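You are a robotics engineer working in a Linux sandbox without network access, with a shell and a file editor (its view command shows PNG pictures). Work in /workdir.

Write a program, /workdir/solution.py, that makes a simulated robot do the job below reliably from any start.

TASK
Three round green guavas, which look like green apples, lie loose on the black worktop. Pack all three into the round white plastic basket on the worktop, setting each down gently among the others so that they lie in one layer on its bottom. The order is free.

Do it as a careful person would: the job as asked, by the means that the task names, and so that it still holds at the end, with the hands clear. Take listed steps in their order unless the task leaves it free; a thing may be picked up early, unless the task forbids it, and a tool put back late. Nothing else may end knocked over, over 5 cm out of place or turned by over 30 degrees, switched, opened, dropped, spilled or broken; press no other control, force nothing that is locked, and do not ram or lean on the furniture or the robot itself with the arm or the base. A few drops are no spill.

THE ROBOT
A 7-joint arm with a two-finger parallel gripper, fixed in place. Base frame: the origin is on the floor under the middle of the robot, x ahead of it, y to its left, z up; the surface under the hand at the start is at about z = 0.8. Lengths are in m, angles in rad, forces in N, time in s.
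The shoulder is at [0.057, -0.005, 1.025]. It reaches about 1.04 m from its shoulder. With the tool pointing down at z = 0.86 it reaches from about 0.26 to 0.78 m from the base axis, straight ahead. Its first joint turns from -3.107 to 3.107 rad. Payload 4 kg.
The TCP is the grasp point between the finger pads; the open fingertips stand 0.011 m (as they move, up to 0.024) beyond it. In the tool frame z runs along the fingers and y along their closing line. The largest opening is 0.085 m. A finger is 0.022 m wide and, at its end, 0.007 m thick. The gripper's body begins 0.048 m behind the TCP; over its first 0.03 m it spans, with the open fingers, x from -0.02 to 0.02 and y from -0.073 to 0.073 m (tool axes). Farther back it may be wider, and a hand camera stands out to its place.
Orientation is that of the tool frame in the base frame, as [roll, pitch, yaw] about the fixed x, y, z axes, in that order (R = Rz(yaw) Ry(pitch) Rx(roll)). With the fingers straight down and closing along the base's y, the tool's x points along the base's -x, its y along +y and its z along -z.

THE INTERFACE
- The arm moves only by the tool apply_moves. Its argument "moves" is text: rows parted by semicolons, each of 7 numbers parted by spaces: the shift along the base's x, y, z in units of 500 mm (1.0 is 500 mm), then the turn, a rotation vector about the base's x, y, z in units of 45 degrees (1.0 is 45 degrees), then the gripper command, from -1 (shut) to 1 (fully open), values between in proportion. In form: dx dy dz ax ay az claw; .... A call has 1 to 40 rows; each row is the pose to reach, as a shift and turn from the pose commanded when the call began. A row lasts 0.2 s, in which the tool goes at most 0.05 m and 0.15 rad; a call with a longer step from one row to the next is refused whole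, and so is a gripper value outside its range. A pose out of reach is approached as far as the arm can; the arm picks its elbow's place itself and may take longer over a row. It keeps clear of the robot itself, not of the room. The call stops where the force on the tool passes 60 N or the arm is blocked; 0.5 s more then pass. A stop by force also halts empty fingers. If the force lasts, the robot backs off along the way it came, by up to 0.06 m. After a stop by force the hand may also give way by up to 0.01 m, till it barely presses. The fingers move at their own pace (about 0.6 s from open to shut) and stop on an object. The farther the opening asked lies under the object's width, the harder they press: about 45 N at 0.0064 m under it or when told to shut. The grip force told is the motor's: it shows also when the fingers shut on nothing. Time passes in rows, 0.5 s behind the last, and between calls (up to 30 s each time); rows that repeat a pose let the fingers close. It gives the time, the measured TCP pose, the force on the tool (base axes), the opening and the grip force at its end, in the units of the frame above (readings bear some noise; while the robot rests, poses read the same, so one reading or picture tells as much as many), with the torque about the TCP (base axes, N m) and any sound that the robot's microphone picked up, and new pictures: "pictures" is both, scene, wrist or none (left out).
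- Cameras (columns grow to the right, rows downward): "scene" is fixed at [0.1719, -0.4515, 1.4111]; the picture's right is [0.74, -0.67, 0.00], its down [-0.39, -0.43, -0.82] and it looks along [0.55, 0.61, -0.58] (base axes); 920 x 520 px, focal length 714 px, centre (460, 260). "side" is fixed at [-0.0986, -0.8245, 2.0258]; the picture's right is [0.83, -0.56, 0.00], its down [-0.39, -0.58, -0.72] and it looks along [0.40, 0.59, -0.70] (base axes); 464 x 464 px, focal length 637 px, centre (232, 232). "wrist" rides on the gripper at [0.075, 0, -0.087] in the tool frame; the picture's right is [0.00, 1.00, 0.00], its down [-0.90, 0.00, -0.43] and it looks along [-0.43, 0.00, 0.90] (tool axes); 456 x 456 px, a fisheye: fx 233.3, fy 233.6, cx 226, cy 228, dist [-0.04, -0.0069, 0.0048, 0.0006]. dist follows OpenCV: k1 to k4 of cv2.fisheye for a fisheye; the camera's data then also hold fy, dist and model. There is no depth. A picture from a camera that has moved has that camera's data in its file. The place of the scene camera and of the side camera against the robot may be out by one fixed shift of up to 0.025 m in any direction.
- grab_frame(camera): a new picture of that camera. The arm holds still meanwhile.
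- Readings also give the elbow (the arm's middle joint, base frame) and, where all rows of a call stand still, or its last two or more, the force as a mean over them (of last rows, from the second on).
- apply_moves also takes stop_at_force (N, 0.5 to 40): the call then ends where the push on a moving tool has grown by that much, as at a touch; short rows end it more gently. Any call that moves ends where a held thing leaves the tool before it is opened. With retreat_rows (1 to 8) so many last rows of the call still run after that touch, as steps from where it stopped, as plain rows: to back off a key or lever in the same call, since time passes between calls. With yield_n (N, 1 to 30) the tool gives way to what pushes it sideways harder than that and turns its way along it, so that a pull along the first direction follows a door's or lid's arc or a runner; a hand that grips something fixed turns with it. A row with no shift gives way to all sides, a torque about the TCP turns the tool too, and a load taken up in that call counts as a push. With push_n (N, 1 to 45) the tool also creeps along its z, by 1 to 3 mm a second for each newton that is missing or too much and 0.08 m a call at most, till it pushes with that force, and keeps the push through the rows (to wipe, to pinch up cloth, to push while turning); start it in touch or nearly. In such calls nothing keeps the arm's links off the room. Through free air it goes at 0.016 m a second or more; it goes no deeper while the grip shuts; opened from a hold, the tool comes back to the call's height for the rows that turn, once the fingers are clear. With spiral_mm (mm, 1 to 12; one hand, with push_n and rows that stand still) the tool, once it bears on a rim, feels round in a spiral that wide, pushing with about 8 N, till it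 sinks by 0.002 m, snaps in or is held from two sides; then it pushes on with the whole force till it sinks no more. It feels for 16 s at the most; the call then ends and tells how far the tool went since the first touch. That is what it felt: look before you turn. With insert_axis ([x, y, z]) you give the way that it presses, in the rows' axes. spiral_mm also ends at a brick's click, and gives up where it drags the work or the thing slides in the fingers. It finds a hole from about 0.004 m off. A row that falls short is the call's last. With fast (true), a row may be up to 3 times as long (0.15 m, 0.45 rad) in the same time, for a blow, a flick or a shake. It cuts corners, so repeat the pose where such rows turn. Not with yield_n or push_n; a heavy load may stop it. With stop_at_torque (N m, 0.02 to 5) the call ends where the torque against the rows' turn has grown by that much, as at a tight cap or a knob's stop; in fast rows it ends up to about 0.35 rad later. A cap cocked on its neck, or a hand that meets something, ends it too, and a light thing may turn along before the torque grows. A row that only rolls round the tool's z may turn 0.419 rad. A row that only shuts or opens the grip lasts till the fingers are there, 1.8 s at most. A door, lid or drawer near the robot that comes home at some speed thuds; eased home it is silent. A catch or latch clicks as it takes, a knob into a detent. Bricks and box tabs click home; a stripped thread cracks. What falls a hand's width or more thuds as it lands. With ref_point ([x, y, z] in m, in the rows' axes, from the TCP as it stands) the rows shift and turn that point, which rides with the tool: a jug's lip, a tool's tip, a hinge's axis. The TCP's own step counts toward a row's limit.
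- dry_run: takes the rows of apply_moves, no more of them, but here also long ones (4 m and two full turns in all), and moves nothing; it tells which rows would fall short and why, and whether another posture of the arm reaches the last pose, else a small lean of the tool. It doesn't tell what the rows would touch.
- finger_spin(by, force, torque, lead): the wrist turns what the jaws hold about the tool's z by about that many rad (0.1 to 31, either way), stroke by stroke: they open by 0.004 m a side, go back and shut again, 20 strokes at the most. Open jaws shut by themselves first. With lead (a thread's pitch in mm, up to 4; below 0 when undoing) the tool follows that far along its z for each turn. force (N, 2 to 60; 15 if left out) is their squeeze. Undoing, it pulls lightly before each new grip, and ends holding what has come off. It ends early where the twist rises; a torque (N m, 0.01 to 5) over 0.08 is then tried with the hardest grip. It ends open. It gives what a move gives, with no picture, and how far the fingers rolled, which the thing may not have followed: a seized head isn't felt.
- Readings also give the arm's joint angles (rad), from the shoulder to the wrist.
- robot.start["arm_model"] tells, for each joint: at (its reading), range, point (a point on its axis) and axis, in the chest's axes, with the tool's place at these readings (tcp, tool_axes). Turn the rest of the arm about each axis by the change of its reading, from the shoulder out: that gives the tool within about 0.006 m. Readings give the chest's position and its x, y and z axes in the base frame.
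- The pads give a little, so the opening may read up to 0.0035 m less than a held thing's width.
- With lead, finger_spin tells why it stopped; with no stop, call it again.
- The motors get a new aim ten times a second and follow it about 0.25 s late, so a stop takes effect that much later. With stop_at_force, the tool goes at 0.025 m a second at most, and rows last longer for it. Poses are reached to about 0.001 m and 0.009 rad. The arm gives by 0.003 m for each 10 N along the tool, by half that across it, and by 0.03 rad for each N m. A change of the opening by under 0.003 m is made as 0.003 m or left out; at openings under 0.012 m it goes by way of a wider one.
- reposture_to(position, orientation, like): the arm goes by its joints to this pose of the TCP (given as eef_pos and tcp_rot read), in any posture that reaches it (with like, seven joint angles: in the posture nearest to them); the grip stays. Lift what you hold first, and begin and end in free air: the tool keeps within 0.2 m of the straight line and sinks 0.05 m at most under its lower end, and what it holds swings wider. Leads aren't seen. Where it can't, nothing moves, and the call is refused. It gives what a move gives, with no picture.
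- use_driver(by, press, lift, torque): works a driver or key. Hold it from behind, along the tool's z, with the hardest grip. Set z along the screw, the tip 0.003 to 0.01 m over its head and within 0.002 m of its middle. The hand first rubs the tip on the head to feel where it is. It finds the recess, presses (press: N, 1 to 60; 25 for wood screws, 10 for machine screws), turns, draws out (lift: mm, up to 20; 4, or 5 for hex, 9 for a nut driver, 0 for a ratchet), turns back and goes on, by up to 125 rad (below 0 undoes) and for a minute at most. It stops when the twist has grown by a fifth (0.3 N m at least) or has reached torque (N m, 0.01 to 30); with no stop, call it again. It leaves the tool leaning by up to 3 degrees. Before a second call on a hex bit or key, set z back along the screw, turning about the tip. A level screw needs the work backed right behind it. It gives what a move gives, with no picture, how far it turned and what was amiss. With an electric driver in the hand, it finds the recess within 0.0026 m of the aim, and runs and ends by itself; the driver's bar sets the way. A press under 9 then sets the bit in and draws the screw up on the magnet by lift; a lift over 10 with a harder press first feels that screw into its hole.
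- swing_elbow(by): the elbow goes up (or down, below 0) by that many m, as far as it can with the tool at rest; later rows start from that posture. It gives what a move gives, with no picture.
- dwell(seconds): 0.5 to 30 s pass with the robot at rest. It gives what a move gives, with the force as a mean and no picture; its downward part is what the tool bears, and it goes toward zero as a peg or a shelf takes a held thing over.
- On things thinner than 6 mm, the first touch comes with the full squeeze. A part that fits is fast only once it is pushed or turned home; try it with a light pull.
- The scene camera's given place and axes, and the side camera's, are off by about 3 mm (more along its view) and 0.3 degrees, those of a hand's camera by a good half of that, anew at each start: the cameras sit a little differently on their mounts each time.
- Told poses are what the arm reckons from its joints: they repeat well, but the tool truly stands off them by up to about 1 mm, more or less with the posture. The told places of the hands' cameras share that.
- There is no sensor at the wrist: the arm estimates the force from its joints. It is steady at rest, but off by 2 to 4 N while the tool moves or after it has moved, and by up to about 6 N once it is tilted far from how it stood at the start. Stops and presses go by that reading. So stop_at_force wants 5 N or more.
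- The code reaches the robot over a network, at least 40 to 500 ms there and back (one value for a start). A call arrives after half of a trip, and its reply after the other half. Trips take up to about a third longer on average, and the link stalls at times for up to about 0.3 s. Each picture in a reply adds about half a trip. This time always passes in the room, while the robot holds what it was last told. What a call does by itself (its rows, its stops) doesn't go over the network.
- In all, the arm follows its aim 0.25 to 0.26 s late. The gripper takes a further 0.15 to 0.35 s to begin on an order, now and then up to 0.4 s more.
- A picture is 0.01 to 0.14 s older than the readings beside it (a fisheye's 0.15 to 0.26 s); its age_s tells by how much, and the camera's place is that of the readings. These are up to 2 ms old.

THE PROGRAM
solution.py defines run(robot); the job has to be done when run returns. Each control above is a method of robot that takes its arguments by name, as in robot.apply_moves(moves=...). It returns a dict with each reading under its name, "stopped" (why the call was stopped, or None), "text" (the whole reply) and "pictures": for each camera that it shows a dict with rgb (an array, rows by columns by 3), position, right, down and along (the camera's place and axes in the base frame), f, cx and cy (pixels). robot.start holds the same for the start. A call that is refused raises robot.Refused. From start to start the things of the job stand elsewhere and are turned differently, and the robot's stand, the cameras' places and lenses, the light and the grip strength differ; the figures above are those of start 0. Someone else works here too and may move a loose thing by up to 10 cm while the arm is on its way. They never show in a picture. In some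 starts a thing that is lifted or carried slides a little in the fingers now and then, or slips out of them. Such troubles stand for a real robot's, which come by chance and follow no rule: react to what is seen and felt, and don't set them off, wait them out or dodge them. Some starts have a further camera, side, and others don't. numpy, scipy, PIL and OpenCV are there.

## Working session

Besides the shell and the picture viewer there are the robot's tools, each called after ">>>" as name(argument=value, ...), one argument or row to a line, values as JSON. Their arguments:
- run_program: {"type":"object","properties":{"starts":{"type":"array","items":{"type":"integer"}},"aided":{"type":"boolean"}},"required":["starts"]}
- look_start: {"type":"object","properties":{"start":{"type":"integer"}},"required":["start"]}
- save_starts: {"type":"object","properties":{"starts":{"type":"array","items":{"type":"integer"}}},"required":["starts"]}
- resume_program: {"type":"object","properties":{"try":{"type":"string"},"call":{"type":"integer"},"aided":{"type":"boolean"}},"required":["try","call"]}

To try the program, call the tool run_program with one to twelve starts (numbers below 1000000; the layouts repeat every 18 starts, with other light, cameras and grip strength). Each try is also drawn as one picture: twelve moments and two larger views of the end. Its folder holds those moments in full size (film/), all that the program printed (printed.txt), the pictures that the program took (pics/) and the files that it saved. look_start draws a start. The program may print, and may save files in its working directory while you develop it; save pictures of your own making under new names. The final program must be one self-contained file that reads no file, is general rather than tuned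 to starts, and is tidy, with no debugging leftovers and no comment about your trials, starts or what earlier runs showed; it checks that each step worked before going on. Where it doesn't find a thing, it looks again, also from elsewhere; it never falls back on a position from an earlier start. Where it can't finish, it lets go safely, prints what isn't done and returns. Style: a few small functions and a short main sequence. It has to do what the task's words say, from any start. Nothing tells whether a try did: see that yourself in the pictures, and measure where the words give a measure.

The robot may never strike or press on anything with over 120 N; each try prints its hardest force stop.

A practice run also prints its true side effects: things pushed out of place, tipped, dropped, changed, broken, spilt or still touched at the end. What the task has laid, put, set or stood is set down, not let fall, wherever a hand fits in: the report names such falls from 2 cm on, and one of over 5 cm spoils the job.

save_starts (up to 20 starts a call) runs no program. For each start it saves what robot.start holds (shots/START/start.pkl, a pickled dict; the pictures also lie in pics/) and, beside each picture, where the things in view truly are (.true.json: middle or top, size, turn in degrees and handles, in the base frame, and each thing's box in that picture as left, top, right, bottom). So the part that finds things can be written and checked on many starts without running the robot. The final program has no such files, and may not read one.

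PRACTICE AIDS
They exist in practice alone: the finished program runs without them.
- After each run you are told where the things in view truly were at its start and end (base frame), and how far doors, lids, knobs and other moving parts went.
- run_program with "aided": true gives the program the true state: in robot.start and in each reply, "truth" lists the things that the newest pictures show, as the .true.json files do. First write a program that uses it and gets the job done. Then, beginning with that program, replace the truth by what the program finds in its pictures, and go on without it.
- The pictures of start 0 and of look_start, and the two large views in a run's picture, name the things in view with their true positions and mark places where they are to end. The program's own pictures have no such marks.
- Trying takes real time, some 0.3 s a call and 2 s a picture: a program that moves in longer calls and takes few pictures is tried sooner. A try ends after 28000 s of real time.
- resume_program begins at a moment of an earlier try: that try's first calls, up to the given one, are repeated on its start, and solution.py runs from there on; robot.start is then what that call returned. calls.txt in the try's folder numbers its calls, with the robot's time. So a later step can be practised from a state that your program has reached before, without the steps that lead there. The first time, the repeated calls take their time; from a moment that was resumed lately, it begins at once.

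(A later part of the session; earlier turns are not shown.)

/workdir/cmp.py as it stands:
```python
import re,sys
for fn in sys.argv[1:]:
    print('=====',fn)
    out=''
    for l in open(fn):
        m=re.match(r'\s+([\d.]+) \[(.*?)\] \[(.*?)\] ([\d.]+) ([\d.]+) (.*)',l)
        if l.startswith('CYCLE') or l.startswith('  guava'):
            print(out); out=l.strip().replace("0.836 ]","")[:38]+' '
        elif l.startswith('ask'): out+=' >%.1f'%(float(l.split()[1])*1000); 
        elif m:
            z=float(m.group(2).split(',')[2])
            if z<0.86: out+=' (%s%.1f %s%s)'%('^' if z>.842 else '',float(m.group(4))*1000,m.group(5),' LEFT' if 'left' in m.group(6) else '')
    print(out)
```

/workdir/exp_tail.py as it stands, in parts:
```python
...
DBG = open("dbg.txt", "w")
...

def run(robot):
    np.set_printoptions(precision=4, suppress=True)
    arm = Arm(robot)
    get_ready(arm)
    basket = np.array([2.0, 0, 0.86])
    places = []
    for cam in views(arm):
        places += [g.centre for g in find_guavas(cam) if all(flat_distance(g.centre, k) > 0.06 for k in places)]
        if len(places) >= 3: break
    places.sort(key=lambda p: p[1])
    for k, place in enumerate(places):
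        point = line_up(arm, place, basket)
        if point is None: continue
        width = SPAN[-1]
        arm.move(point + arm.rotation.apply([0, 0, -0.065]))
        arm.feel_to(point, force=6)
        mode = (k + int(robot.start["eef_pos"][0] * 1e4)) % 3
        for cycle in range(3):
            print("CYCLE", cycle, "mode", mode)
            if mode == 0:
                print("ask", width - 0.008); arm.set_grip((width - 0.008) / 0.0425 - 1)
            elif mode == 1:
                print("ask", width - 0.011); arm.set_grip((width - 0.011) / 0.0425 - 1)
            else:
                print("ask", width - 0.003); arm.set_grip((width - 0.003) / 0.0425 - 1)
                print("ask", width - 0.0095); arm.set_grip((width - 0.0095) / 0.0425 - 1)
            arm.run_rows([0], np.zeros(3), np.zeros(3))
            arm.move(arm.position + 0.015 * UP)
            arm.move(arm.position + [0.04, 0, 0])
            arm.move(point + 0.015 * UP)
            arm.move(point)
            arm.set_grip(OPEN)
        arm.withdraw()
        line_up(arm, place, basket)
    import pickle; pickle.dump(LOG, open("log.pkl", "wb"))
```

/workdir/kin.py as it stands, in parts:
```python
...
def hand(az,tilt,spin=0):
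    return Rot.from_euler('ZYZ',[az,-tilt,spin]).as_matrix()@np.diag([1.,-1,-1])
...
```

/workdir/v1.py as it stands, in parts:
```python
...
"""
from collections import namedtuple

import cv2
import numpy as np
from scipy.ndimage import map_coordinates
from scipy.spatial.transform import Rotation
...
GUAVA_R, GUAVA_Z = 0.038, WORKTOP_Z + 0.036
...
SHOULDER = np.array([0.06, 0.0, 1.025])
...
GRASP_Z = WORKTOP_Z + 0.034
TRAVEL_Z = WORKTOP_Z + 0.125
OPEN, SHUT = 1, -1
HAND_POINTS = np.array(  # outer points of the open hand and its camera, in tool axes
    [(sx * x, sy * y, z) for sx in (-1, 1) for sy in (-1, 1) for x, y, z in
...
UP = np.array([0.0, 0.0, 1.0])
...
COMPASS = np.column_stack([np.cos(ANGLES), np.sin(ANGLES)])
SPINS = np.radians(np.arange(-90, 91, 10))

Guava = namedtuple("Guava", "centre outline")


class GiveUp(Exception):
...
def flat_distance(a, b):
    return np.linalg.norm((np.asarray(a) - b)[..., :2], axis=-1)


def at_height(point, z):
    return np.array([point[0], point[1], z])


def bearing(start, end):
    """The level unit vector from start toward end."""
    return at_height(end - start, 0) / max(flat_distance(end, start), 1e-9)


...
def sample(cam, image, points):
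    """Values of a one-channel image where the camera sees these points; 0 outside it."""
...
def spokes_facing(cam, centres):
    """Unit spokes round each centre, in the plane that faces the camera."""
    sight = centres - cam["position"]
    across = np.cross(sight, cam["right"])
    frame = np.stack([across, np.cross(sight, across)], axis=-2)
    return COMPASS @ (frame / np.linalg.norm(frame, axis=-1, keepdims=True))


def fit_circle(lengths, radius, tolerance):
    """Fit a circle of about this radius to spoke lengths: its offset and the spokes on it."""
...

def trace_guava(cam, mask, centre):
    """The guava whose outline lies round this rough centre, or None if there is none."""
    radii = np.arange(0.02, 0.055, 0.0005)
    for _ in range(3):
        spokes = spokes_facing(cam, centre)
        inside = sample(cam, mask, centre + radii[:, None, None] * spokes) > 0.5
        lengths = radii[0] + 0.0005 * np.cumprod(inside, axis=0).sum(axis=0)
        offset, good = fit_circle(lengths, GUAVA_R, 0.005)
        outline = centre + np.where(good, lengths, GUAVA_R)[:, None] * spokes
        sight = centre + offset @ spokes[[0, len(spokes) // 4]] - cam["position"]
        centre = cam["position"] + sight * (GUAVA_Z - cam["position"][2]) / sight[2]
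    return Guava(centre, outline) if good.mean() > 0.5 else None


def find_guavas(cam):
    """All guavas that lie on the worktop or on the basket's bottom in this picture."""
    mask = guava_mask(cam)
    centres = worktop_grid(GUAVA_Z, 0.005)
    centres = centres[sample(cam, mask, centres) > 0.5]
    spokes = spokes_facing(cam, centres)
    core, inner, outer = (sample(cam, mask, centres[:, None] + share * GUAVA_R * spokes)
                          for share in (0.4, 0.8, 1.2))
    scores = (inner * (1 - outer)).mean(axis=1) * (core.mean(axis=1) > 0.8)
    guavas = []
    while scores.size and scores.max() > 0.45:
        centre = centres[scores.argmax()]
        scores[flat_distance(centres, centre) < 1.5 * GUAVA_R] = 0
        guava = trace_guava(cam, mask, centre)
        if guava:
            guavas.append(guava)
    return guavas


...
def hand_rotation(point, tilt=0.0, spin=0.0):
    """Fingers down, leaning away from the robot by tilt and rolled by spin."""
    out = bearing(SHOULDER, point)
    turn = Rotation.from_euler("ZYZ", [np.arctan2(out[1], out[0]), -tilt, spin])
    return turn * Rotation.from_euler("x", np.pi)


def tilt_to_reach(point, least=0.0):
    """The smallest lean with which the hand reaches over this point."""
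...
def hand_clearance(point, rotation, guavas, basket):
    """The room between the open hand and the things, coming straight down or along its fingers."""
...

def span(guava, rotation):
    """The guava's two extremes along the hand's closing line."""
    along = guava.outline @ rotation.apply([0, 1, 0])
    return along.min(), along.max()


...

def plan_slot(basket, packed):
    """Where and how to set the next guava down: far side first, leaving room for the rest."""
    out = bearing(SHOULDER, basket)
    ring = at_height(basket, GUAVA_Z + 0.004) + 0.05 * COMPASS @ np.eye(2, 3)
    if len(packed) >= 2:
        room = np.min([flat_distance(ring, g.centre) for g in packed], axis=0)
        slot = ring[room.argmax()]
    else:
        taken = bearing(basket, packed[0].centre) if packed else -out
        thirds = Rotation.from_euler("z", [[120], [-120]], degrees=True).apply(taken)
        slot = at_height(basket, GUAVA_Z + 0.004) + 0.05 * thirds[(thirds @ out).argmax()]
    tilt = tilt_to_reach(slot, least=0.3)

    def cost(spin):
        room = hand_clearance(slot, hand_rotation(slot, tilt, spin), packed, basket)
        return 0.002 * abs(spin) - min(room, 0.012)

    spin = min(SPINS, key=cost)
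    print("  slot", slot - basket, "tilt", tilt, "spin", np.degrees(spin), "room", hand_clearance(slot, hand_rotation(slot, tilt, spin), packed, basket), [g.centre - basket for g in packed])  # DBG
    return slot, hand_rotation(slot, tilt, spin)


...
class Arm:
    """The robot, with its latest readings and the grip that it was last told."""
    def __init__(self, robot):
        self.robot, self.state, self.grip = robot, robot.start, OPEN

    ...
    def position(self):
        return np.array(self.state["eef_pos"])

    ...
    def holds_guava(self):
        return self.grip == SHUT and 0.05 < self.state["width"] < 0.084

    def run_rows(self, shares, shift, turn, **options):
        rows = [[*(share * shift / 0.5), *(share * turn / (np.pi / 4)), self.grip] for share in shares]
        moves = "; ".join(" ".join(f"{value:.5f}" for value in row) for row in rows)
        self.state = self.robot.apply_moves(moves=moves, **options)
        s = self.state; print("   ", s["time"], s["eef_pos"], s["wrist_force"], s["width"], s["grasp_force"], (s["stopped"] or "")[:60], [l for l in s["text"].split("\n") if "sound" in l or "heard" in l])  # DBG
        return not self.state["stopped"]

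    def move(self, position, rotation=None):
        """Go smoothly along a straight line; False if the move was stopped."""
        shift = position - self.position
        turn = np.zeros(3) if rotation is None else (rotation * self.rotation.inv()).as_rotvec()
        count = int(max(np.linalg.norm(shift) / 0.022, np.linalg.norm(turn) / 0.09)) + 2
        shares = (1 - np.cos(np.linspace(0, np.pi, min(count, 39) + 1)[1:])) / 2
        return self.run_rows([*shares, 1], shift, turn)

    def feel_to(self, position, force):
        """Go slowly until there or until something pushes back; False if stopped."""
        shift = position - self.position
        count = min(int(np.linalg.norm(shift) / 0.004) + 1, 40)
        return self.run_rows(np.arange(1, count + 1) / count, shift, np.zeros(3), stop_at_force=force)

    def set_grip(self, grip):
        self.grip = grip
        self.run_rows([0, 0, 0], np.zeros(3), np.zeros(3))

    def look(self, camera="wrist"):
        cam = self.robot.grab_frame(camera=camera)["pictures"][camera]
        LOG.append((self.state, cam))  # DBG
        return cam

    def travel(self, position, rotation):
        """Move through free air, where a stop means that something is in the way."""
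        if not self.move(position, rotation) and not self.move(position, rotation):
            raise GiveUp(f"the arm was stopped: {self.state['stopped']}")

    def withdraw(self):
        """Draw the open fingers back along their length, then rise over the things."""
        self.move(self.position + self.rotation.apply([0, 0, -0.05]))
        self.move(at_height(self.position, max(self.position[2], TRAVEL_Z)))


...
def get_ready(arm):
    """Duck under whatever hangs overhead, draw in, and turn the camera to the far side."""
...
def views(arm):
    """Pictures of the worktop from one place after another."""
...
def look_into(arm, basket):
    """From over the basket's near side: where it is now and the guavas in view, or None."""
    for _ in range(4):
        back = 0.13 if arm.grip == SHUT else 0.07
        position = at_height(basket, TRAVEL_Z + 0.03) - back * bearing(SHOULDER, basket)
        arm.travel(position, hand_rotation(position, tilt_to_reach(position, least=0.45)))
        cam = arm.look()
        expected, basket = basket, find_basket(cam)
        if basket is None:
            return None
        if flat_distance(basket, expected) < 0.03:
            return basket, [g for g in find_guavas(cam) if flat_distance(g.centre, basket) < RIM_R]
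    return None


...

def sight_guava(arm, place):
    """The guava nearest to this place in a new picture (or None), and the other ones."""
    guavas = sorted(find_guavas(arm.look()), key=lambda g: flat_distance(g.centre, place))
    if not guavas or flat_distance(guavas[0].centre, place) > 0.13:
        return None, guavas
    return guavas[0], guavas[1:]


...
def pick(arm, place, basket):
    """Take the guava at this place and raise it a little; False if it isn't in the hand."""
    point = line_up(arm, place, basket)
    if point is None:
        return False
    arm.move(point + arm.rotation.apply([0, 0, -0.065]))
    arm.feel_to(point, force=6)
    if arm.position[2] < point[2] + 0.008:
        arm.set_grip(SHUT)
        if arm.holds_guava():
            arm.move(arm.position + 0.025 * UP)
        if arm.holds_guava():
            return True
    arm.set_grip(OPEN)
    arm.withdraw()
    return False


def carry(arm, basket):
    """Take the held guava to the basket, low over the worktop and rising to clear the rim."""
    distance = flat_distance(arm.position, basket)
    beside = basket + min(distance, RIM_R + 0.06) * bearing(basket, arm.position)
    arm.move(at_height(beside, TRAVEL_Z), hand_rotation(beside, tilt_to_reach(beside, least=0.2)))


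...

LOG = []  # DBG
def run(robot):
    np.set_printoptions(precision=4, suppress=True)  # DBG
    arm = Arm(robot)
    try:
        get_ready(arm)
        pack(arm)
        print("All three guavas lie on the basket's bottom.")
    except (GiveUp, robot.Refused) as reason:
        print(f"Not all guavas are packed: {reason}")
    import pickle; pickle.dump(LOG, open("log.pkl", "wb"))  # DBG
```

View /workdir/z.png

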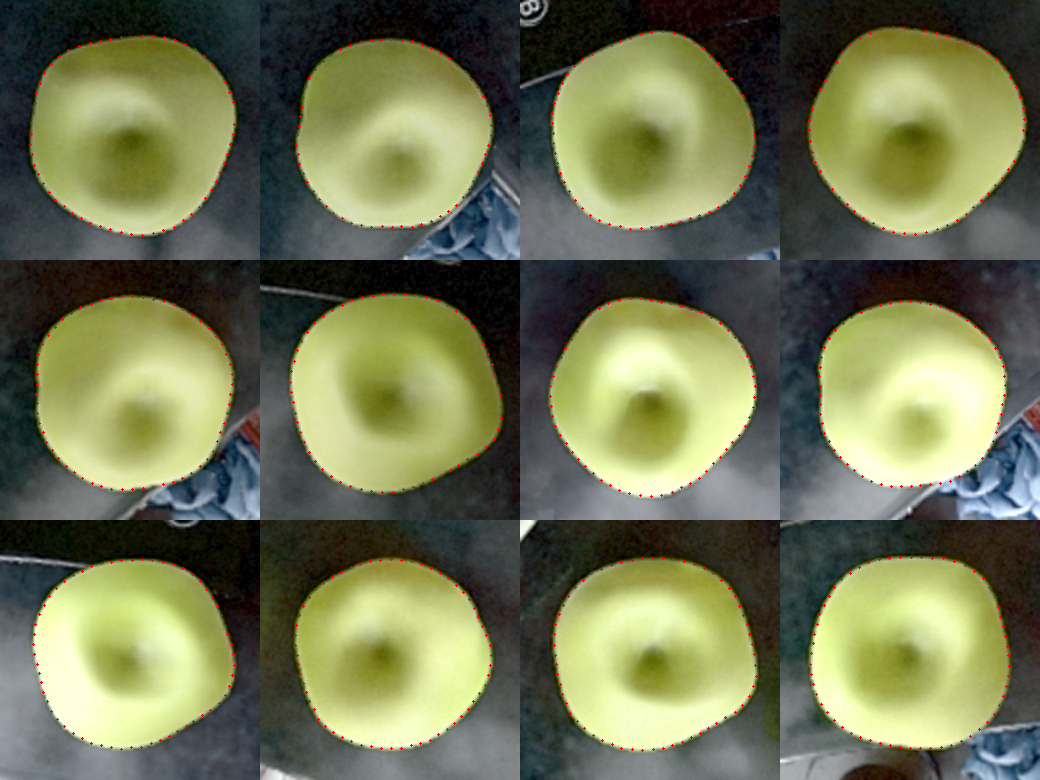

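```bash
cd /workdir && python - <<'E'
s=open('v1.py').read()
def rep(a,b,cnt=1):
    global s
    assert s.count(a)>=1,a
    s=s.replace(a,b)
def between(a,b,new):
    global s
    i=s.index(a); j=s.index(b,i)
    s=s[:i]+new+s[j:]
rep('from scipy.ndimage import map_coordinates','from scipy.ndimage import gaussian_filter, map_coordinates, median_filter')
rep('from collections import namedtuple\n\n','')
rep('Guava = namedtuple("Guava", "centre outline")\n\n','')
rep('OPEN, SHUT = 1, -1\n','''OPEN = 0.085
GIVE = 0.011  # asked this far under its width, the jaws hold a guava without bruising it
FIRM, TOUCH = 11.0, 1.5  # grip forces (N) of a steady hold and of any hold
''')
rep('SPINS = np.radians(np.arange(-90, 91, 10))','SPINS = np.radians(np.arange(-90, 91, 5))')
between('def trace_guava','def find_guavas','''def centre_guava(cam, mask, centre):
    """The centre of the round green patch about this rough centre, or None if there is none."""
    radii = np.arange(0.02, 0.055, 0.0005)
    for _ in range(3):
        spokes = spokes_facing(cam, centre)
        inside = sample(cam, mask, centre + radii[:, None, None] * spokes) > 0.5
        lengths = radii[0] + 0.0005 * np.cumprod(inside, axis=0).sum(axis=0)
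        offset, good = fit_circle(lengths, GUAVA_R, 0.005)
        sight = centre + offset @ spokes[[0, len(spokes) // 4]] - cam["position"]
        centre = cam["position"] + sight * (GUAVA_Z - cam["position"][2]) / sight[2]
    return centre if good.mean() > 0.5 else None


def trace_outline(cam, centre):
    """Points round the edge of the guava at this centre, where brightness or yellowness falls."""
    radii = np.arange(0.026, 0.05, 0.0004)
    colours = cam["rgb"].astype(np.float32)
    bright = colours[..., :2].mean(axis=2)
    for _ in range(2):
        spokes = spokes_facing(cam, centre)
        points = centre + radii[:, None, None] * spokes
        slopes = [gaussian_filter(sample(cam, image, points), (2, 0.5), order=(1, 0), mode=("nearest", "wrap"))
                  for image in (bright, bright - colours[..., 2])]
        lengths = median_filter(radii[np.minimum(*slopes).argmin(axis=0)], 5, mode="wrap")
        outline = centre + lengths[:, None] * spokes
        centre = 2 * outline.mean(axis=0) - centre
    return outline


''')
rep('''        guava = trace_guava(cam, mask, centre)
        if guava:
            guavas.append(guava)
''','''        centre = centre_guava(cam, mask, centre)
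        if centre is not None:
            guavas.append(centre)
''')
s=s.replace('g.centre','g').replace('packed[0].centre','packed[0]')
between('def span(','def plan_slot','''def span(outline, rotation):
    """The outline's two extremes along the hand's closing line."""
    along = outline @ rotation.apply([0, 1, 0])
    return along.min(), along.max()


def plan_grasp(outline, others, basket):
    """The hand's pose that takes the guava across its narrow side, and the guava's width there."""
    point = at_height(outline.mean(axis=0), GRASP_Z)
    tilt = tilt_to_reach(point)

    def cost(spin):
        rotation = hand_rotation(point, tilt, spin)
        crowding = max(0, 0.01 - hand_clearance(point, rotation, others, basket))
        return np.ptp(span(outline, rotation)) + crowding + 0.0005 * abs(spin)

    rotation = hand_rotation(point, tilt, min(SPINS, key=cost) if not FORCE_SPIN else FORCE_SPIN[0])
    closing, (low, high) = rotation.apply([0, 1, 0]), span(outline, rotation)
    return point + closing * ((low + high) / 2 - point @ closing), rotation, high - low


FORCE_SPIN = []  # DBG
''')
rep('self.robot, self.state, self.grip = robot, robot.start, OPEN','self.robot, self.state, self.opening = robot, robot.start, OPEN')
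rep('''        return self.grip == SHUT and 0.05 < self.state["width"] < 0.084
''','''        return self.opening < OPEN and self.state["grasp_force"] > TOUCH
''')
rep('''        rows = [[*(share * shift / 0.5), *(share * turn / (np.pi / 4)), self.grip] for share in shares]
''','''        claw = 2 * self.opening / OPEN - 1
        rows = [[*(share * shift / 0.5), *(share * turn / (np.pi / 4)), claw] for share in shares]
''')
rep('''    def set_grip(self, grip):
        self.grip = grip
''','''    def set_opening(self, opening):
        print("ask", opening)  # DBG
        self.opening = opening
''')
rep('arm.set_grip(OPEN)','arm.set_opening(OPEN)')
rep('arm.grip == SHUT','arm.holds_guava()')
between('def sight_guava','def carry','''def sight_guava(cam, place):
    """The guava nearest to this place in the picture (or None), and the other ones."""
    guavas = sorted(find_guavas(cam), key=lambda guava: flat_distance(guava, place))
    if not guavas or flat_distance(guavas[0], place) > 0.13:
        return None, guavas
    return guavas[0], guavas[1:]


def true_outline(first, second, place):
    """The guava's outline in the first picture, scaled by its parallax in the second, or None."""
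    outline = trace_outline(first, place)
    drift = trace_outline(second, place).mean(axis=0) - outline.mean(axis=0)
    base = np.subtract(second["position"], first["position"])
    scale = base @ base / ((base - drift) @ base)
    print("  scale", scale, drift)  # DBG
    return first["position"] + scale * (outline - first["position"])


def line_up(arm, place, basket):
    """Bring the open hand over the guava, following it if it moves; the grasp point and width."""
    for _ in range(4):
        rotation = hand_rotation(place, tilt_to_reach(place))
        arm.travel(at_height(place, TRAVEL_Z) - 0.07 * bearing(SHOULDER, place), rotation)
        first = arm.look()
        centre, others = sight_guava(first, place)
        if centre is None:
            return None
        expected, place = place, centre
        if flat_distance(place, expected) > 0.025:
            continue
        arm.travel(arm.position + 0.06 * bearing(SHOULDER, place), rotation)
        second = arm.look()
        centre, _ = sight_guava(second, place)
        if centre is None or flat_distance(centre, place) > 0.008:
            continue
        point, rotation, width = plan_grasp(true_outline(first, second, place), others, basket)
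        print("  guava", point, width, "raw", np.ptp(span(trace_outline(first, place), rotation)))  # DBG
        arm.travel(point + rotation.apply([0, 0, -0.07]), rotation)
        centre, _ = sight_guava(arm.look(), place)
        if centre is not None and flat_distance(centre, place) < 0.012:
            return point, width
    return None


def firm_up(arm):
    """Tighten a slack hold on a guava until it is steady."""
    for _ in range(2):
        if arm.holds_guava() and arm.state["grasp_force"] < FIRM:
            arm.set_opening(arm.opening - max(0.0032, (FIRM + 2 - arm.state["grasp_force"]) / 1600))


def pick(arm, place, basket):
    """Take the guava at this place and raise it a little; False if it isn't in the hand."""
    grasp = line_up(arm, place, basket)
    if grasp is None:
        return False
    point, width = grasp
    arm.feel_to(point, force=6)
    if arm.position[2] < point[2] + 0.004:
        arm.set_opening(width)
        arm.set_opening(width - GIVE)
        firm_up(arm)
        if arm.holds_guava():
            arm.move(arm.position + 0.012 * UP)
            firm_up(arm)
        if arm.holds_guava():
            return True
    arm.set_opening(OPEN)
    arm.withdraw()
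    return False


''')
rep('LOG = []  # DBG','''import builtins  # DBG
def print(*a): builtins.print(*a, file=DBG, flush=True)  # DBG
LOG = []  # DBG''')
rep('''    np.set_printoptions(precision=4, suppress=True)  # DBG
''','''    np.set_printoptions(precision=4, suppress=True); global DBG; DBG = open("dbg.txt", "w")  # DBG
''')
open('v2.py','w').write(s)
open('exp_tail.py','w').write('''

def run(robot):
    global DBG; DBG = open("dbg.txt", "w")
    np.set_printoptions(precision=4, suppress=True)
    arm = Arm(robot)
    get_ready(arm)
    basket = np.array([2.0, 0, 0.86])
    places = []
    for cam in views(arm):
        places += [g for g in find_guavas(cam) if all(flat_distance(g, k) > 0.06 for k in places)]
        if len(places) >= 3: break
    def truth(place):
        t = robot.apply_moves(moves="0 0 0 0 0 0 %f" % (2 * arm.opening / OPEN - 1), pictures="wrist")["truth"]
        t = [g for g in t if g["name"] == "guava"]
        return min(t, key=lambda g: flat_distance(np.array(g["centre"]), place))
    for place in places:
        t = truth(place)
        if t["size"][0] > 0.076 or flat_distance(np.array(t["centre"]), place) > 0.03: continue
        for rel in np.roll([20, 125, 50, 95, 160, 70], int(robot.start["eef_pos"][0] * 1e4) % 6):
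            t = truth(place); place = at_height(t["centre"], GUAVA_Z)
            y = hand_rotation(place).apply([0, 1, 0])
            want = np.radians(t["yaw"] + rel) - np.arctan2(y[1], y[0])
            FORCE_SPIN[:] = [(want + np.pi / 2) % np.pi - np.pi / 2]
            grasp = line_up(arm, place, basket)
            if grasp is None: continue
            point, width = grasp
            print("CYCLE rel %d w %.1f tilt %d" % (rel, width * 1000, t["tilt"]))
            arm.feel_to(point, force=6)
            arm.set_opening(width)
            arm.set_opening(width - GIVE)
            firm_up(arm)
            arm.move(arm.position + 0.012 * UP)
            firm_up(arm)
            print("  held", truth(place), t)
            arm.move(point)
            arm.set_opening(OPEN)
            arm.withdraw()
    import pickle; pickle.dump(LOG, open("log.pkl", "wb"))
''')
open('solution.py','w').write(s+open('exp_tail.py').read())
E
python -c "import v2"; sed -i "s/ or l.startswith('  guava')//" cmp.py
```

```text
(no output)
```

>>> run_program(
  starts=[0,7,3,21,22,23],
  aided=true,
)

```text
start 0: the program ran to its end; ended at 138 s after 81 calls; force stops 0; side effects: guava broken; picture: runs/011_start0/film.png
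truly, at the start (base frame, m): guava middle [0.663, -0.178, 0.835], turned -71.0 degrees; guava basket top [0.841, 0.071, 0.804], turned -135.0 degrees; guava middle [0.632, -0.006, 0.833], turned -124.0 degrees; guava middle [0.464, 0.199, 0.835], turned -84.0 degrees; second ring key middle [0.491, 0.272, 0.806], slid to -0.0 (shut 0.0, open 0.002); plastic basket middle [0.841, 0.071, 0.83], turned -135.0 degrees; bag of dried onions middle [0.587, 0.124, 1.46], turned -135.0 degrees; pepper jar lid middle [0.936, -0.118, 0.944], turned -100.0 degrees; plastic bowl middle [0.813, -0.247, 0.827], turned -135.0 degrees; hob plus key middle [0.407, 0.357, 0.806], slid to -0.0 (shut 0.0, open 0.002); bag of greens middle [0.795, 0.345, 0.893]; pepper jar middle [0.936, -0.118, 0.874], turned -100.0 degrees
truly, at the end (base frame, m): guava middle [0.663, -0.178, 0.835], turned -71.0 degrees; guava basket top [0.841, 0.071, 0.804], turned -135.0 degrees; guava middle [0.631, -0.01, 0.833], turned -123.0 degrees; guava middle [0.464, 0.199, 0.835], turned -84.0 degrees; plastic basket middle [0.841, 0.071, 0.83], turned -135.0 degrees; second ring key middle [0.491, 0.272, 0.806], slid to -0.0 (shut 0.0, open 0.002); plastic bowl middle [0.813, -0.247, 0.827], turned -135.0 degrees; pepper jar lid middle [0.936, -0.118, 0.944], turned -100.0 degrees; pepper jar middle [0.936, -0.118, 0.874], turned -100.0 degrees; hob plus key middle [0.407, 0.357, 0.806], slid to -0.0 (shut 0.0, open 0.002); bag of greens middle [0.795, 0.345, 0.893]; flask carrying handle middle [0.827, -0.346, 1.027], turned to 0.0 degrees (shut -130.0, open 0.0); salt jar lid middle [1.008, -0.035, 0.944], turned -60.0 degrees
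truly, parts that move: second ring key slides from 0 (shut) to 2 (open) mm: -0 at the start, -0 to -0 on the way, -0 at the end; hob plus key slides from 0 (shut) to 2 (open) mm: -0 at the start, -0 to -0 on the way, -0 at the end; hob power key slides from 0 (shut) to 2 (open) mm: -0 at the start, -0 to -0 on the way, -0 at the end; flask carrying handle turns from -130 (shut) to 0 (open) degrees: 0 at the start, 0 to 0 on the way, 0 at the end

start 7: the program ran to its end; ended at 189 s after 107 calls; force stops 0; side effects: none; picture: runs/011_start7/film.png
truly, at the start (base frame, m): guava middle [0.582, -0.09, 0.835], turned 142.0 degrees; guava basket top [0.735, 0.035, 0.804], turned -135.0 degrees; guava middle [0.523, -0.178, 0.833], turned 70.0 degrees; guava middle [0.308, 0.168, 0.835], turned -98.0 degrees; second ring key middle [0.385, 0.237, 0.806], slid to -0.0 (shut 0.0, open 0.002); bag of dried onions middle [0.481, 0.088, 1.46], turned -135.0 degrees; hob plus key middle [0.3, 0.322, 0.806], slid to -0.0 (shut 0.0, open 0.002); hob power key middle [0.258, 0.364, 0.806], slid to -0.0 (shut 0.0, open 0.002); plastic basket middle [0.735, 0.035, 0.83], turned -135.0 degrees; bag of greens middle [0.689, 0.31, 0.893]
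truly, at the end (base frame, m): guava middle [0.582, -0.09, 0.835], turned 142.0 degrees; guava basket top [0.735, 0.035, 0.804], turned -135.0 degrees; guava middle [0.529, -0.176, 0.833], turned 70.0 degrees; guava middle [0.308, 0.168, 0.835], turned -98.0 degrees; plastic bowl middle [0.707, -0.283, 0.827], turned -135.0 degrees; flask carrying handle middle [0.721, -0.381, 1.027], turned to 0.0 degrees (shut -130.0, open 0.0); pepper jar lid middle [0.829, -0.153, 0.944], turned -100.0 degrees; pepper jar middle [0.829, -0.153, 0.874], turned -100.0 degrees; plastic basket middle [0.735, 0.035, 0.83], turned -135.0 degrees; vacuum flask middle [0.782, -0.395, 0.972], turned -120.0 degrees; salt jar lid middle [0.902, -0.071, 0.944], turned -60.0 degrees; chopping board stand middle [0.907, -0.25, 0.897], turned -135.0 degrees; salt jar middle [0.902, -0.071, 0.874], turned -60.0 degrees; chopping board middle [0.941, -0.254, 0.96], turned -135.0 degrees
truly, parts that move: second ring key slides from 0 (shut) to 2 (open) mm: -0 at the start, -0 to -0 on the way, -0 at the end; hob plus key slides from 0 (shut) to 2 (open) mm: -0 at the start, -0 to -0 on the way, -0 at the end; hob power key slides from 0 (shut) to 2 (open) mm: -0 at the start, -0 to -0 on the way, -0 at the end; hob minus key slides from 0 (shut) to 2 (open) mm: -0 at the start, -0 to -0 on the way, -0 at the end; flask carrying handle turns from -130 (shut) to 0 (open) degrees: 0 at the start, 0 to 0 on the way, 0 at the end

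start 3: the program ran to its end; ended at 175 s after 109 calls; force stops 0; side effects: none; picture: runs/011_start3/film.png
truly, at the start (base frame, m): guava middle [0.561, -0.162, 0.835], turned -93.0 degrees; guava basket top [0.771, 0.071, 0.804], turned -135.0 degrees; guava middle [0.526, 0.023, 0.833], turned -110.0 degrees; guava middle [0.28, 0.318, 0.835], turned -148.0 degrees; hob plus key middle [0.336, 0.357, 0.806], slid to -0.0 (shut 0.0, open 0.002); hob power key middle [0.293, 0.4, 0.806], slid to -0.0 (shut 0.0, open 0.002); hob minus key middle [0.251, 0.442, 0.806], slid to -0.0 (shut 0.0, open 0.002); second ring key middle [0.421, 0.272, 0.806], slid to -0.0 (shut 0.0, open 0.002); first ring key middle [0.166, 0.527, 0.806], slid to -0.0 (shut 0.0, open 0.002); kettle switch middle [0.32, 0.638, 0.844], turned to 0.0 degrees (shut 0.0, open 14.0); glass kettle middle [0.329, 0.715, 0.929], turned -97.0 degrees; bag of greens middle [0.724, 0.345, 0.893]; kettle base middle [0.334, 0.748, 0.817], turned -97.0 degrees
truly, at the end (base frame, m): guava middle [0.561, -0.162, 0.835], turned -93.0 degrees; guava basket top [0.771, 0.071, 0.804], turned -135.0 degrees; guava middle [0.526, 0.025, 0.833], turned -111.0 degrees; guava middle [0.28, 0.318, 0.835], turned -148.0 degrees; plastic basket middle [0.771, 0.071, 0.83], turned -135.0 degrees; second ring key middle [0.421, 0.272, 0.806], slid to -0.0 (shut 0.0, open 0.002); plastic bowl middle [0.743, -0.247, 0.827], turned -135.0 degrees; pepper jar lid middle [0.865, -0.118, 0.944], turned -100.0 degrees; pepper jar middle [0.865, -0.118, 0.874], turned -100.0 degrees; bag of greens middle [0.724, 0.345, 0.893]; salt jar lid middle [0.938, -0.035, 0.944], turned -60.0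 degrees; sugar jar lid middle [0.912, 0.184, 0.944], turned -85.0 degrees; salt jar middle [0.938, -0.035, 0.874], turned -60.0 degrees; sugar jar middle [0.912, 0.184, 0.874], turned -85.0 degrees
truly, parts that move: hob plus key slides from 0 (shut) to 2 (open) mm: -0 at the start, -0 to -0 on the way, -0 at the end; hob power key slides from 0 (shut) to 2 (open) mm: -0 at the start, -0 to -0 on the way, -0 at the end; hob minus key slides from 0 (shut) to 2 (open) mm: -0 at the start, -0 to -0 on the way, -0 at the end; second ring key slides from 0 (shut) to 2 (open) mm: -0 at the start, -0 to -0 on the way, -0 at the end; first ring key slides from 0 (shut) to 2 (open) mm: -0 at the start, -0 to -0 on the way, -0 at the end; kettle switch turns from 0 (shut) to 14 (open) degrees: 0 at the start, 0 to 0 on the way, 0 at the end; flask carrying handle turns from -130 (shut) to 0 (open) degrees: 0 at the start, 0 to 0 on the way, 0 at the end

start 21: the program ran to its end; ended at 185 s after 109 calls; force stops 0; side effects: none; picture: runs/011_start21/film.png
truly, at the start (base frame, m): guava middle [0.56, -0.162, 0.835], turned -93.0 degrees; guava basket top [0.771, 0.071, 0.804], turned -135.0 degrees; guava middle [0.526, 0.023, 0.833], turned -110.0 degrees; guava middle [0.28, 0.318, 0.835], turned -148.0 degrees; second ring key middle [0.421, 0.272, 0.806], slid to -0.0 (shut 0.0, open 0.002); plastic basket middle [0.771, 0.071, 0.83], turned -135.0 degrees; bag of dried onions middle [0.516, 0.124, 1.46], turned -135.0 degrees; plastic bowl middle [0.742, -0.247, 0.827], turned -135.0 degrees; pepper jar lid middle [0.865, -0.118, 0.944], turned -100.0 degrees; hob plus key middle [0.336, 0.357, 0.806], slid to -0.0 (shut 0.0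, open 0.002); flask carrying handle middle [0.756, -0.346, 1.027], turned to 0.0 degrees (shut -130.0, open 0.0); pepper jar middle [0.865, -0.118, 0.874], turned -100.0 degrees
truly, at the end (base frame, m): guava middle [0.56, -0.162, 0.835], turned -93.0 degrees; guava basket top [0.771, 0.071, 0.804], turned -135.0 degrees; guava middle [0.523, 0.018, 0.833], turned -110.0 degrees; guava middle [0.28, 0.318, 0.835], turned -148.0 degrees; plastic basket middle [0.771, 0.071, 0.83], turned -135.0 degrees; second ring key middle [0.421, 0.272, 0.806], slid to -0.0 (shut 0.0, open 0.002); plastic bowl middle [0.742, -0.247, 0.827], turned -135.0 degrees; pepper jar lid middle [0.865, -0.118, 0.944], turned -100.0 degrees; pepper jar middle [0.865, -0.118, 0.874], turned -100.0 degrees; bag of greens middle [0.724, 0.345, 0.893]; hob plus key middle [0.336, 0.357, 0.806], slid to -0.0 (shut 0.0, open 0.002); salt jar lid middle [0.938, -0.035, 0.944], turned -60.0 degrees; salt jar middle [0.938, -0.035, 0.874], turned -60.0 degrees; sugar jar lid middle [0.912, 0.184, 0.944], turned -85.0 degrees; sugar jar middle [0.912, 0.184, 0.874], turned -85.0 degrees; flask carrying handle middle [0.756, -0.346, 1.027], turned to 0.0 degrees (shut -130.0, open 0.0)
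truly, parts that move: second ring key slides from 0 (shut) to 2 (open) mm: -0 at the start, -0 to -0 on the way, -0 at the end; hob plus key slides from 0 (shut) to 2 (open) mm: -0 at the start, -0 to -0 on the way, -0 at the end; flask carrying handle turns from -130 (shut) to 0 (open) degrees: 0 at the start, 0 to 0 on the way, 0 at the end; hob power key slides from 0 (shut) to 2 (open) mm: -0 at the start, -0 to -0 on the way, -0 at the end; hob minus key slides from 0 (shut) to 2 (open) mm: -0 at the start, -0 to -0 on the way, -0 at the end; first ring key slides from 0 (shut) to 2 (open) mm: -0 at the start, -0 to -0 on the way, -0 at the end; kettle switch turns from 0 (shut) to 14 (open) degrees: 0 at the start, 0 to 0 on the way, 0 at the end

start 22: the program ran to its end; ended at 108 s after 71 calls; force stops 0; side effects: guava broken; picture: runs/011_start22/film.png
truly, at the start (base frame, m): guava middle [0.526, -0.194, 0.835], turned -139.0 degrees; guava basket top [0.735, 0.035, 0.804], turned -135.0 degrees; guava middle [0.439, 0.06, 0.833], turned -141.0 degrees; guava middle [0.287, 0.181, 0.835], turned 100.0 degrees; plastic basket middle [0.735, 0.035, 0.83], turned -135.0 degrees; plastic bowl middle [0.707, -0.283, 0.827], turned -135.0 degrees; pepper jar lid middle [0.829, -0.153, 0.944], turned -100.0 degrees; pepper jar middle [0.829, -0.153, 0.874], turned -100.0 degrees; flask carrying handle middle [0.721, -0.381, 1.027], turned to 0.0 degrees (shut -130.0, open 0.0); salt jar lid middle [0.902, -0.071, 0.944], turned -60.0 degrees; salt jar middle [0.902, -0.071, 0.874], turned -60.0 degrees; vacuum flask middle [0.782, -0.395, 0.972], turned -120.0 degrees; second ring key middle [0.385, 0.237, 0.806], slid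 to -0.0 (shut 0.0, open 0.002); chopping board stand middle [0.907, -0.25, 0.897], turned -135.0 degrees; sugar jar lid middle [0.877, 0.149, 0.944], turned -85.0 degrees; chopping board middle [0.941, -0.254, 0.96], turned -135.0 degrees
truly, at the end (base frame, m): guava middle [0.526, -0.194, 0.835], turned -139.0 degrees; guava basket top [0.735, 0.035, 0.804], turned -135.0 degrees; guava middle [0.439, 0.063, 0.833], turned -141.0 degrees; guava middle [0.287, 0.181, 0.835], turned 100.0 degrees; second ring key middle [0.385, 0.237, 0.806], slid to -0.0 (shut 0.0, open 0.002); hob plus key middle [0.3, 0.322, 0.806], slid to -0.0 (shut 0.0, open 0.002); hob power key middle [0.258, 0.364, 0.806], slid to -0.0 (shut 0.0, open 0.002); plastic basket middle [0.735, 0.035, 0.83], turned -135.0 degrees; hob minus key middle [0.216, 0.407, 0.806], slid to -0.0 (shut 0.0, open 0.002); bag of greens middle [0.689, 0.31, 0.893]
truly, parts that move: flask carrying handle turns from -130 (shut) to 0 (open) degrees: 0 at the start, 0 to 0 on the way, 0 at the end; second ring key slides from 0 (shut) to 2 (open) mm: -0 at the start, -0 to -0 on the way, -0 at the end; hob plus key slides from 0 (shut) to 2 (open) mm: -0 at the start, -0 to -0 on the way, -0 at the end; kettle switch turns from 0 (shut) to 14 (open) degrees: 0 at the start, 0 to 0 on the way, 0 at the end; hob power key slides from 0 (shut) to 2 (open) mm: -0 at the start, -0 to -0 on the way, -0 at the end; hob minus key slides from 0 (shut) to 2 (open) mm: -0 at the start, -0 to -0 on the way, -0 at the end; first ring key slides from 0 (shut) to 2 (open) mm: -0 at the start, -0 to -0 on the way, -0 at the end

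start 23: the program ran to its end; ended at 182 s after 111 calls; force stops 0; side effects: none; picture: runs/011_start23/film.png
truly, at the start (base frame, m): guava middle [0.519, -0.208, 0.835], turned 100.0 degrees; guava basket top [0.771, 0.071, 0.804], turned -135.0 degrees; guava middle [0.508, 0.019, 0.833], turned -147.0 degrees; guava middle [0.411, 0.169, 0.835], turned 126.0 degrees; hob plus key middle [0.336, 0.357, 0.806], slid to -0.0 (shut 0.0, open 0.002); second ring key middle [0.421, 0.272, 0.806], slid to -0.0 (shut 0.0, open 0.002); hob power key middle [0.293, 0.4, 0.806], slid to -0.0 (shut 0.0, open 0.002); hob minus key middle [0.251, 0.442, 0.806], slid to -0.0 (shut 0.0, open 0.002); kettle switch middle [0.32, 0.638, 0.844], turned to 0.0 degrees (shut 0.0, open 14.0); first ring key middle [0.166, 0.527, 0.806], slid to -0.0 (shut 0.0, open 0.002); bag of greens middle [0.724, 0.345, 0.893]; glass kettle middle [0.329, 0.715, 0.929], turned -97.0 degrees; kettle lid middle [0.334, 0.743, 1.039], turned to -0.0 degrees (shut 0.0, open 82.0); kettle base middle [0.334, 0.748, 0.817], turned -97.0 degrees
truly, at the end (base frame, m): guava middle [0.519, -0.208, 0.835], turned 100.0 degrees; guava basket top [0.771, 0.071, 0.804], turned -135.0 degrees; guava middle [0.508, 0.03, 0.833], turned -145.0 degrees; guava middle [0.411, 0.169, 0.835], turned 126.0 degrees; second ring key middle [0.421, 0.272, 0.806], slid to -0.0 (shut 0.0, open 0.002); plastic basket middle [0.771, 0.071, 0.83], turned -135.0 degrees; plastic bowl middle [0.743, -0.247, 0.827], turned -135.0 degrees; bag of greens middle [0.724, 0.345, 0.893]; pepper jar lid middle [0.865, -0.118, 0.944], turned -100.0 degrees; hob plus key middle [0.336, 0.357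, 0.806], slid to -0.0 (shut 0.0, open 0.002); pepper jar middle [0.865, -0.118, 0.874], turned -100.0 degrees; sugar jar lid middle [0.912, 0.184, 0.944], turned -85.0 degrees; salt jar lid middle [0.938, -0.035, 0.944], turned -60.0 degrees; sugar jar middle [0.912, 0.184, 0.874], turned -85.0 degrees; salt jar middle [0.938, -0.035, 0.874], turned -60.0 degrees; hob power key middle [0.293, 0.4, 0.806], slid to -0.0 (shut 0.0, open 0.002)
truly, parts that move: hob plus key slides from 0 (shut) to 2 (open) mm: -0 at the start, -0 to -0 on the way, -0 at the end; second ring key slides from 0 (shut) to 2 (open) mm: -0 at the start, -0 to -0 on the way, -0 at the end; hob power key slides from 0 (shut) to 2 (open) mm: -0 at the start, -0 to -0 on the way, -0 at the end; hob minus key slides from 0 (shut) to 2 (open) mm: -0 at the start, -0 to -0 on the way, -0 at the end; kettle switch turns from 0 (shut) to 14 (open) degrees: 0 at the start, 0 to 0 on the way, 0 at the end; first ring key slides from 0 (shut) to 2 (open) mm: -0 at the start, -0 to -0 on the way, -0 at the end; kettle lid turns from 0 (shut) to 82 (open) degrees: -0 at the start, -0 to -0 on the way, -0 at the end; flask carrying handle turns from -130 (shut) to 0 (open) degrees: 0 at the start, 0 to 0 on the way, 0 at the end
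```

```bash
cd /workdir && python cmp.py runs/011_start*/dbg.txt | sed 's/(8[45].[0-9] 0.[0-9])//g; s/>85.0//'; for f in runs/011_start*/dbg.txt; do grep scale $f | awk '{printf "%.3f ", $2}'; echo; done
```

```text
===== runs/011_start0/dbg.txt

CYCLE rel 160 w 76.6 tilt 19   >76.6 (76.5 0.0 LEFT) >65.6 (68.4 14.4) (^68.4 14.0) (68.4 13.9)  
CYCLE rel 70 w 75.1 tilt 20   >75.1 (75.2 0.1) >64.1 (65.2 4.2) >58.6 (59.6 7.9) >55.4 (58.0 11.0) (^58.0 10.5) >52.2 (^54.5 14.2) (54.5 13.8)  
CYCLE rel 20 w 65.6 tilt 20   >65.6 (66.0 0.1) >54.6 (58.0 17.1) (^57.6 16.6) (57.6 16.1)  
CYCLE rel 125 w 67.4 tilt 20   >67.4 (67.7 1.0) >56.4 (59.2 16.3) (^59.2 13.2) (59.2 14.6)  
===== runs/011_start21/dbg.txt

CYCLE rel 160 w 76.5 tilt 19   >76.5 (76.8 0.4 LEFT) >65.5 (70.4 17.9) (^70.1 16.9) (70.1 17.2)  
CYCLE rel 70 w 74.9 tilt 20   >74.9 (75.2 0.1) >63.9 (65.6 3.9) >58.2 (62.1 12.2) (^62.1 11.7) (62.1 11.9)  
CYCLE rel 20 w 70.9 tilt 20   >70.9 (71.0 0.1) >59.9 (64.3 14.7) (^64.3 13.5) (64.3 14.7)  
CYCLE rel 125 w 72.1 tilt 20   >72.1 (72.3 0.1) >61.1 (66.6 16.5) (^65.9 16.0) (65.9 16.1)  
CYCLE rel 50 w 74.1 tilt 20   >74.1 (74.2 0.1) >63.1 (64.3 2.9) >56.8 (60.8 14.5) (^60.5 14.1) (60.5 13.8)  
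CYCLE rel 95 w 72.8 tilt 20   >72.8 (73.0 0.2) >61.8 (63.7 4.6) >56.5 (60.8 14.0) (^60.8 14.0) (60.8 14.6)  
===== runs/011_start22/dbg.txt

CYCLE rel 50 w 75.8 tilt 19   >75.8 (75.9 0.0) >64.8 (64.8 3.5) >58.8 (59.2 0.0 LEFT) (^59.6 0.0) (59.2 0.1)  
CYCLE rel 95 w 71.2 tilt 19   >71.2 (71.0 0.0) >60.2 (61.1 3.8) >54.5 (57.3 8.7) >51.3 (54.0 15.1) (^54.0 14.5) (54.0 14.8)  
CYCLE rel 160 w 75.2 tilt 19   >75.2 (75.5 0.8) >64.2 (67.0 11.5) (^67.0 10.6) >61.0 (^63.6 13.5) (63.6 12.5)  
===== runs/011_start23/dbg.txt

CYCLE rel 160 w 76.1 tilt 10   >76.1 (76.3 0.1) >65.1 (68.9 15.4) (^68.9 11.5) (69.3 11.5)  
CYCLE rel 70 w 75.4 tilt 10   >75.4 (75.2 0.1) >64.4 (66.0 3.8) >58.6 (62.0 12.9) (^62.0 10.3) >55.4 (^59.6 11.2) (59.6 11.3)  
CYCLE rel 20 w 70.1 tilt 10   >70.1 (70.0 0.1) >59.1 (62.0 8.5) >55.9 (60.5 12.2) (^60.1 12.4) (60.5 12.4)  
CYCLE rel 125 w 72.3 tilt 10   >72.3 (72.8 0.0) >61.3 (65.1 12.8) (^65.1 12.1) (65.1 12.5)  
CYCLE rel 50 w 71.0 tilt 10   >71.0 (71.5 0.2) >60.0 (60.7 3.1) >53.9 (57.6 12.0) (^57.6 12.0) (57.6 12.7)  
CYCLE rel 95 w 71.7 tilt 10   >71.7 (72.4 0.1) >60.7 (62.7 5.8) >56.2 (60.7 12.8) (^60.7 11.7) (60.7 11.7)  
===== runs/011_start3/dbg.txt

CYCLE rel 160 w 76.5 tilt 19   >76.5 (76.3 3.0) >65.5 (69.2 15.3) (^69.2 15.3) (69.2 14.8)  
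CYCLE rel 70 w 75.9 tilt 20   >75.9 (76.3 0.1) >64.9 (65.3 3.2) >58.7 (61.5 12.6) (^61.5 11.9) (61.5 11.7)  
CYCLE rel 20 w 70.2 tilt 20   >70.2 (70.0 0.0) >59.2 (62.7 16.6) (^62.7 15.6) (62.7 15.9)  
CYCLE rel 125 w 71.7 tilt 20   >71.7 (72.1 0.1) >60.7 (64.8 19.1) (^64.4 17.1) (64.4 17.8)  
CYCLE rel 50 w 73.5 tilt 20   >73.5 (74.5 0.2) >62.5 (63.6 4.2) >57.0 (59.7 12.3) (^59.2 11.7) (59.2 11.8)  
CYCLE rel 95 w 71.9 tilt 20   >71.9 (72.1 0.1) >60.9 (62.4 4.5) >55.6 (58.5 13.2) (^58.5 12.9) (58.5 12.9)  
===== runs/011_start7/dbg.txt

CYCLE rel 50 w 73.4 tilt 19   >73.4 (73.2 0.0) >62.4 (64.0 4.8) >57.3 (61.2 15.3) (^61.2 15.0) (61.2 15.3)  
CYCLE rel 95 w 72.9 tilt 19   >72.9 (73.2 0.0) >61.9 (64.0 7.0) >58.1 (62.0 16.1) (^62.0 16.1) (62.0 16.0)  
CYCLE rel 160 w 74.8 tilt 19   >74.8 (75.6 3.3) >63.8 (69.6 24.2) (^68.8 16.1) (68.8 16.1)  
CYCLE rel 70 w 72.6 tilt 20   >72.6 (73.2 0.0) >61.6 (63.6 6.7) >57.7 (61.6 12.6) (^61.2 12.1) (61.2 12.9)  
CYCLE rel 20 w 67.9 tilt 20   >67.9 (68.0 0.4) >56.9 (61.6 13.9) (^62.0 14.7) (62.0 15.4)  
CYCLE rel 125 w 69.6 tilt 20   >69.6 (72.0 2.1 LEFT) >58.6 (64.0 20.3) (^64.4 16.2) (64.4 16.9)  
1.008 1.010 1.000 0.997 
1.029 1.027 1.027 1.025 1.030 1.023 
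1.030 1.028 1.034 
1.015 1.003 1.008 1.000 1.005 1.008 
0.986 0.988 0.982 0.985 0.984 0.984 
0.989 0.985 0.992 0.982 0.981 0.983 
```

```bash
cd /workdir && for f in runs/011_start{7,22,3}/dbg.txt; do echo $f; grep -E 'CYCLE|held ' $f | sed "s/'name': 'guava', //g; s/'size': \[[^]]*\], //g; s/, 'box[^}]*//g; s/'//g" | cut -c1-200; done; ls runs/011_start7/pics | head -50 | tr '\n' ' '
```

```text
runs/011_start7/dbg.txt
CYCLE rel 50 w 73.4 tilt 19
  held {centre: [0.524, -0.178, 0.844], yaw: 70.0, tilt: 20, foot_top_z: [0.793, 0.894]} {centre: [0.523, -0.178, 0.833], yaw: 70.0, tilt: 19, foot_top_z: [0.782, 0.883]}
CYCLE rel 95 w 72.9 tilt 19
  held {centre: [0.524, -0.178, 0.844], yaw: 70.0, tilt: 19, foot_top_z: [0.794, 0.894]} {centre: [0.523, -0.178, 0.833], yaw: 70.0, tilt: 19, foot_top_z: [0.782, 0.883]}
CYCLE rel 160 w 74.8 tilt 19
  held {centre: [0.526, -0.179, 0.843], yaw: 70.0, tilt: 19, foot_top_z: [0.793, 0.892]} {centre: [0.525, -0.179, 0.833], yaw: 70.0, tilt: 19, foot_top_z: [0.782, 0.883]}
CYCLE rel 70 w 72.6 tilt 20
  held {centre: [0.527, -0.179, 0.844], yaw: 71.0, tilt: 20, foot_top_z: [0.793, 0.894]} {centre: [0.526, -0.178, 0.833], yaw: 70.0, tilt: 20, foot_top_z: [0.782, 0.883]}
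CYCLE rel 20 w 67.9 tilt 20
  held {centre: [0.527, -0.178, 0.843], yaw: 69.0, tilt: 18, foot_top_z: [0.794, 0.893]} {centre: [0.527, -0.179, 0.833], yaw: 71.0, tilt: 20, foot_top_z: [0.782, 0.883]}
CYCLE rel 125 w 69.6 tilt 20
    176.5 [0.5287, -0.1768, 0.8343] [-0.1, -0.8, 0.0] 0.072 2.1 stopped in row 3: the held thing left the tool; the commande []
  held {centre: [0.528, -0.177, 0.843], yaw: 70.0, tilt: 20, foot_top_z: [0.793, 0.894]} {centre: [0.528, -0.176, 0.833], yaw: 70.0, tilt: 20, foot_top_z: [0.782, 0.883]}
runs/011_start22/dbg.txt
CYCLE rel 50 w 75.8 tilt 19
    36.3 [0.4396, 0.062, 0.8338] [0.2, -1.0, 0.3] 0.0592 0.0 stopped in row 3: the held thing left the tool; the commande []
  held {centre: [0.439, 0.061, 0.833], yaw: -142.0, tilt: 19, foot_top_z: [0.782, 0.883]} {centre: [0.439, 0.06, 0.833], yaw: -141.0, tilt: 19, foot_top_z: [0.782, 0.883]}
CYCLE rel 95 w 71.2 tilt 19
  held {centre: [0.438, 0.063, 0.844], yaw: -141.0, tilt: 20, foot_top_z: [0.794, 0.894]} {centre: [0.439, 0.062, 0.833], yaw: -142.0, tilt: 19, foot_top_z: [0.782, 0.883]}
CYCLE rel 160 w 75.2 tilt 19
  held {centre: [0.438, 0.062, 0.843], yaw: -141.0, tilt: 20, foot_top_z: [0.792, 0.893]} {centre: [0.439, 0.062, 0.833], yaw: -141.0, tilt: 19, foot_top_z: [0.782, 0.883]}
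runs/011_start3/dbg.txt
CYCLE rel 160 w 76.5 tilt 19
  held {centre: [0.527, 0.024, 0.843], yaw: -110.0, tilt: 20, foot_top_z: [0.793, 0.894]} {centre: [0.526, 0.023, 0.833], yaw: -110.0, tilt: 19, foot_top_z: [0.782, 0.883]}
CYCLE rel 70 w 75.9 tilt 20
  held {centre: [0.525, 0.025, 0.844], yaw: -109.0, tilt: 20, foot_top_z: [0.794, 0.895]} {centre: [0.526, 0.024, 0.833], yaw: -110.0, tilt: 20, foot_top_z: [0.782, 0.883]}
CYCLE rel 20 w 70.2 tilt 20
  held {centre: [0.525, 0.024, 0.844], yaw: -111.0, tilt: 18, foot_top_z: [0.795, 0.893]} {centre: [0.525, 0.024, 0.833], yaw: -109.0, tilt: 20, foot_top_z: [0.782, 0.883]}
CYCLE rel 125 w 71.7 tilt 20
  held {centre: [0.527, 0.024, 0.844], yaw: -111.0, tilt: 20, foot_top_z: [0.793, 0.894]} {centre: [0.525, 0.023, 0.833], yaw: -110.0, tilt: 20, foot_top_z: [0.782, 0.883]}
CYCLE rel 50 w 73.5 tilt 20
  held {centre: [0.525, 0.024, 0.843], yaw: -111.0, tilt: 19, foot_top_z: [0.793, 0.894]} {centre: [0.526, 0.023, 0.833], yaw: -111.0, tilt: 20, foot_top_z: [0.782, 0.883]}
CYCLE rel 95 w 71.9 tilt 20
  held {centre: [0.524, 0.025, 0.844], yaw: -111.0, tilt: 20, foot_top_z: [0.794, 0.895]} {centre: [0.525, 0.024, 0.833], yaw: -111.0, tilt: 20, foot_top_z: [0.782, 0.883]}
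000_scene.json 000_scene.png 000_side.json 000_side.png 000_wrist.json 000_wrist.png 006_wrist.json 006_wrist.png 007_wrist.json 007_wrist.png 008_wrist.json 008_wrist.png 009_wrist.json 009_wrist.png 012_wrist.json 012_wrist.png 014_wrist.json 014_wrist.png 017_wrist.json 017_wrist.png 025_wrist.json 025_wrist.png 031_wrist.json 031_wrist.png 034_wrist.json 034_wrist.png 036_wrist.json 036_wrist.png 039_wrist.json 039_wrist.png 047_wrist.json 047_wrist.png 053_wrist.json 053_wrist.png 056_wrist.json 056_wrist.png 058_wrist.json 058_wrist.png 060_wrist.json 060_wrist.png 066_wrist.json 066_wrist.png 073_wrist.json 073_wrist.png 075_wrist.json 075_wrist.png 078_wrist.json 078_wrist.png 080_wrist.json 080_wrist.png 
```

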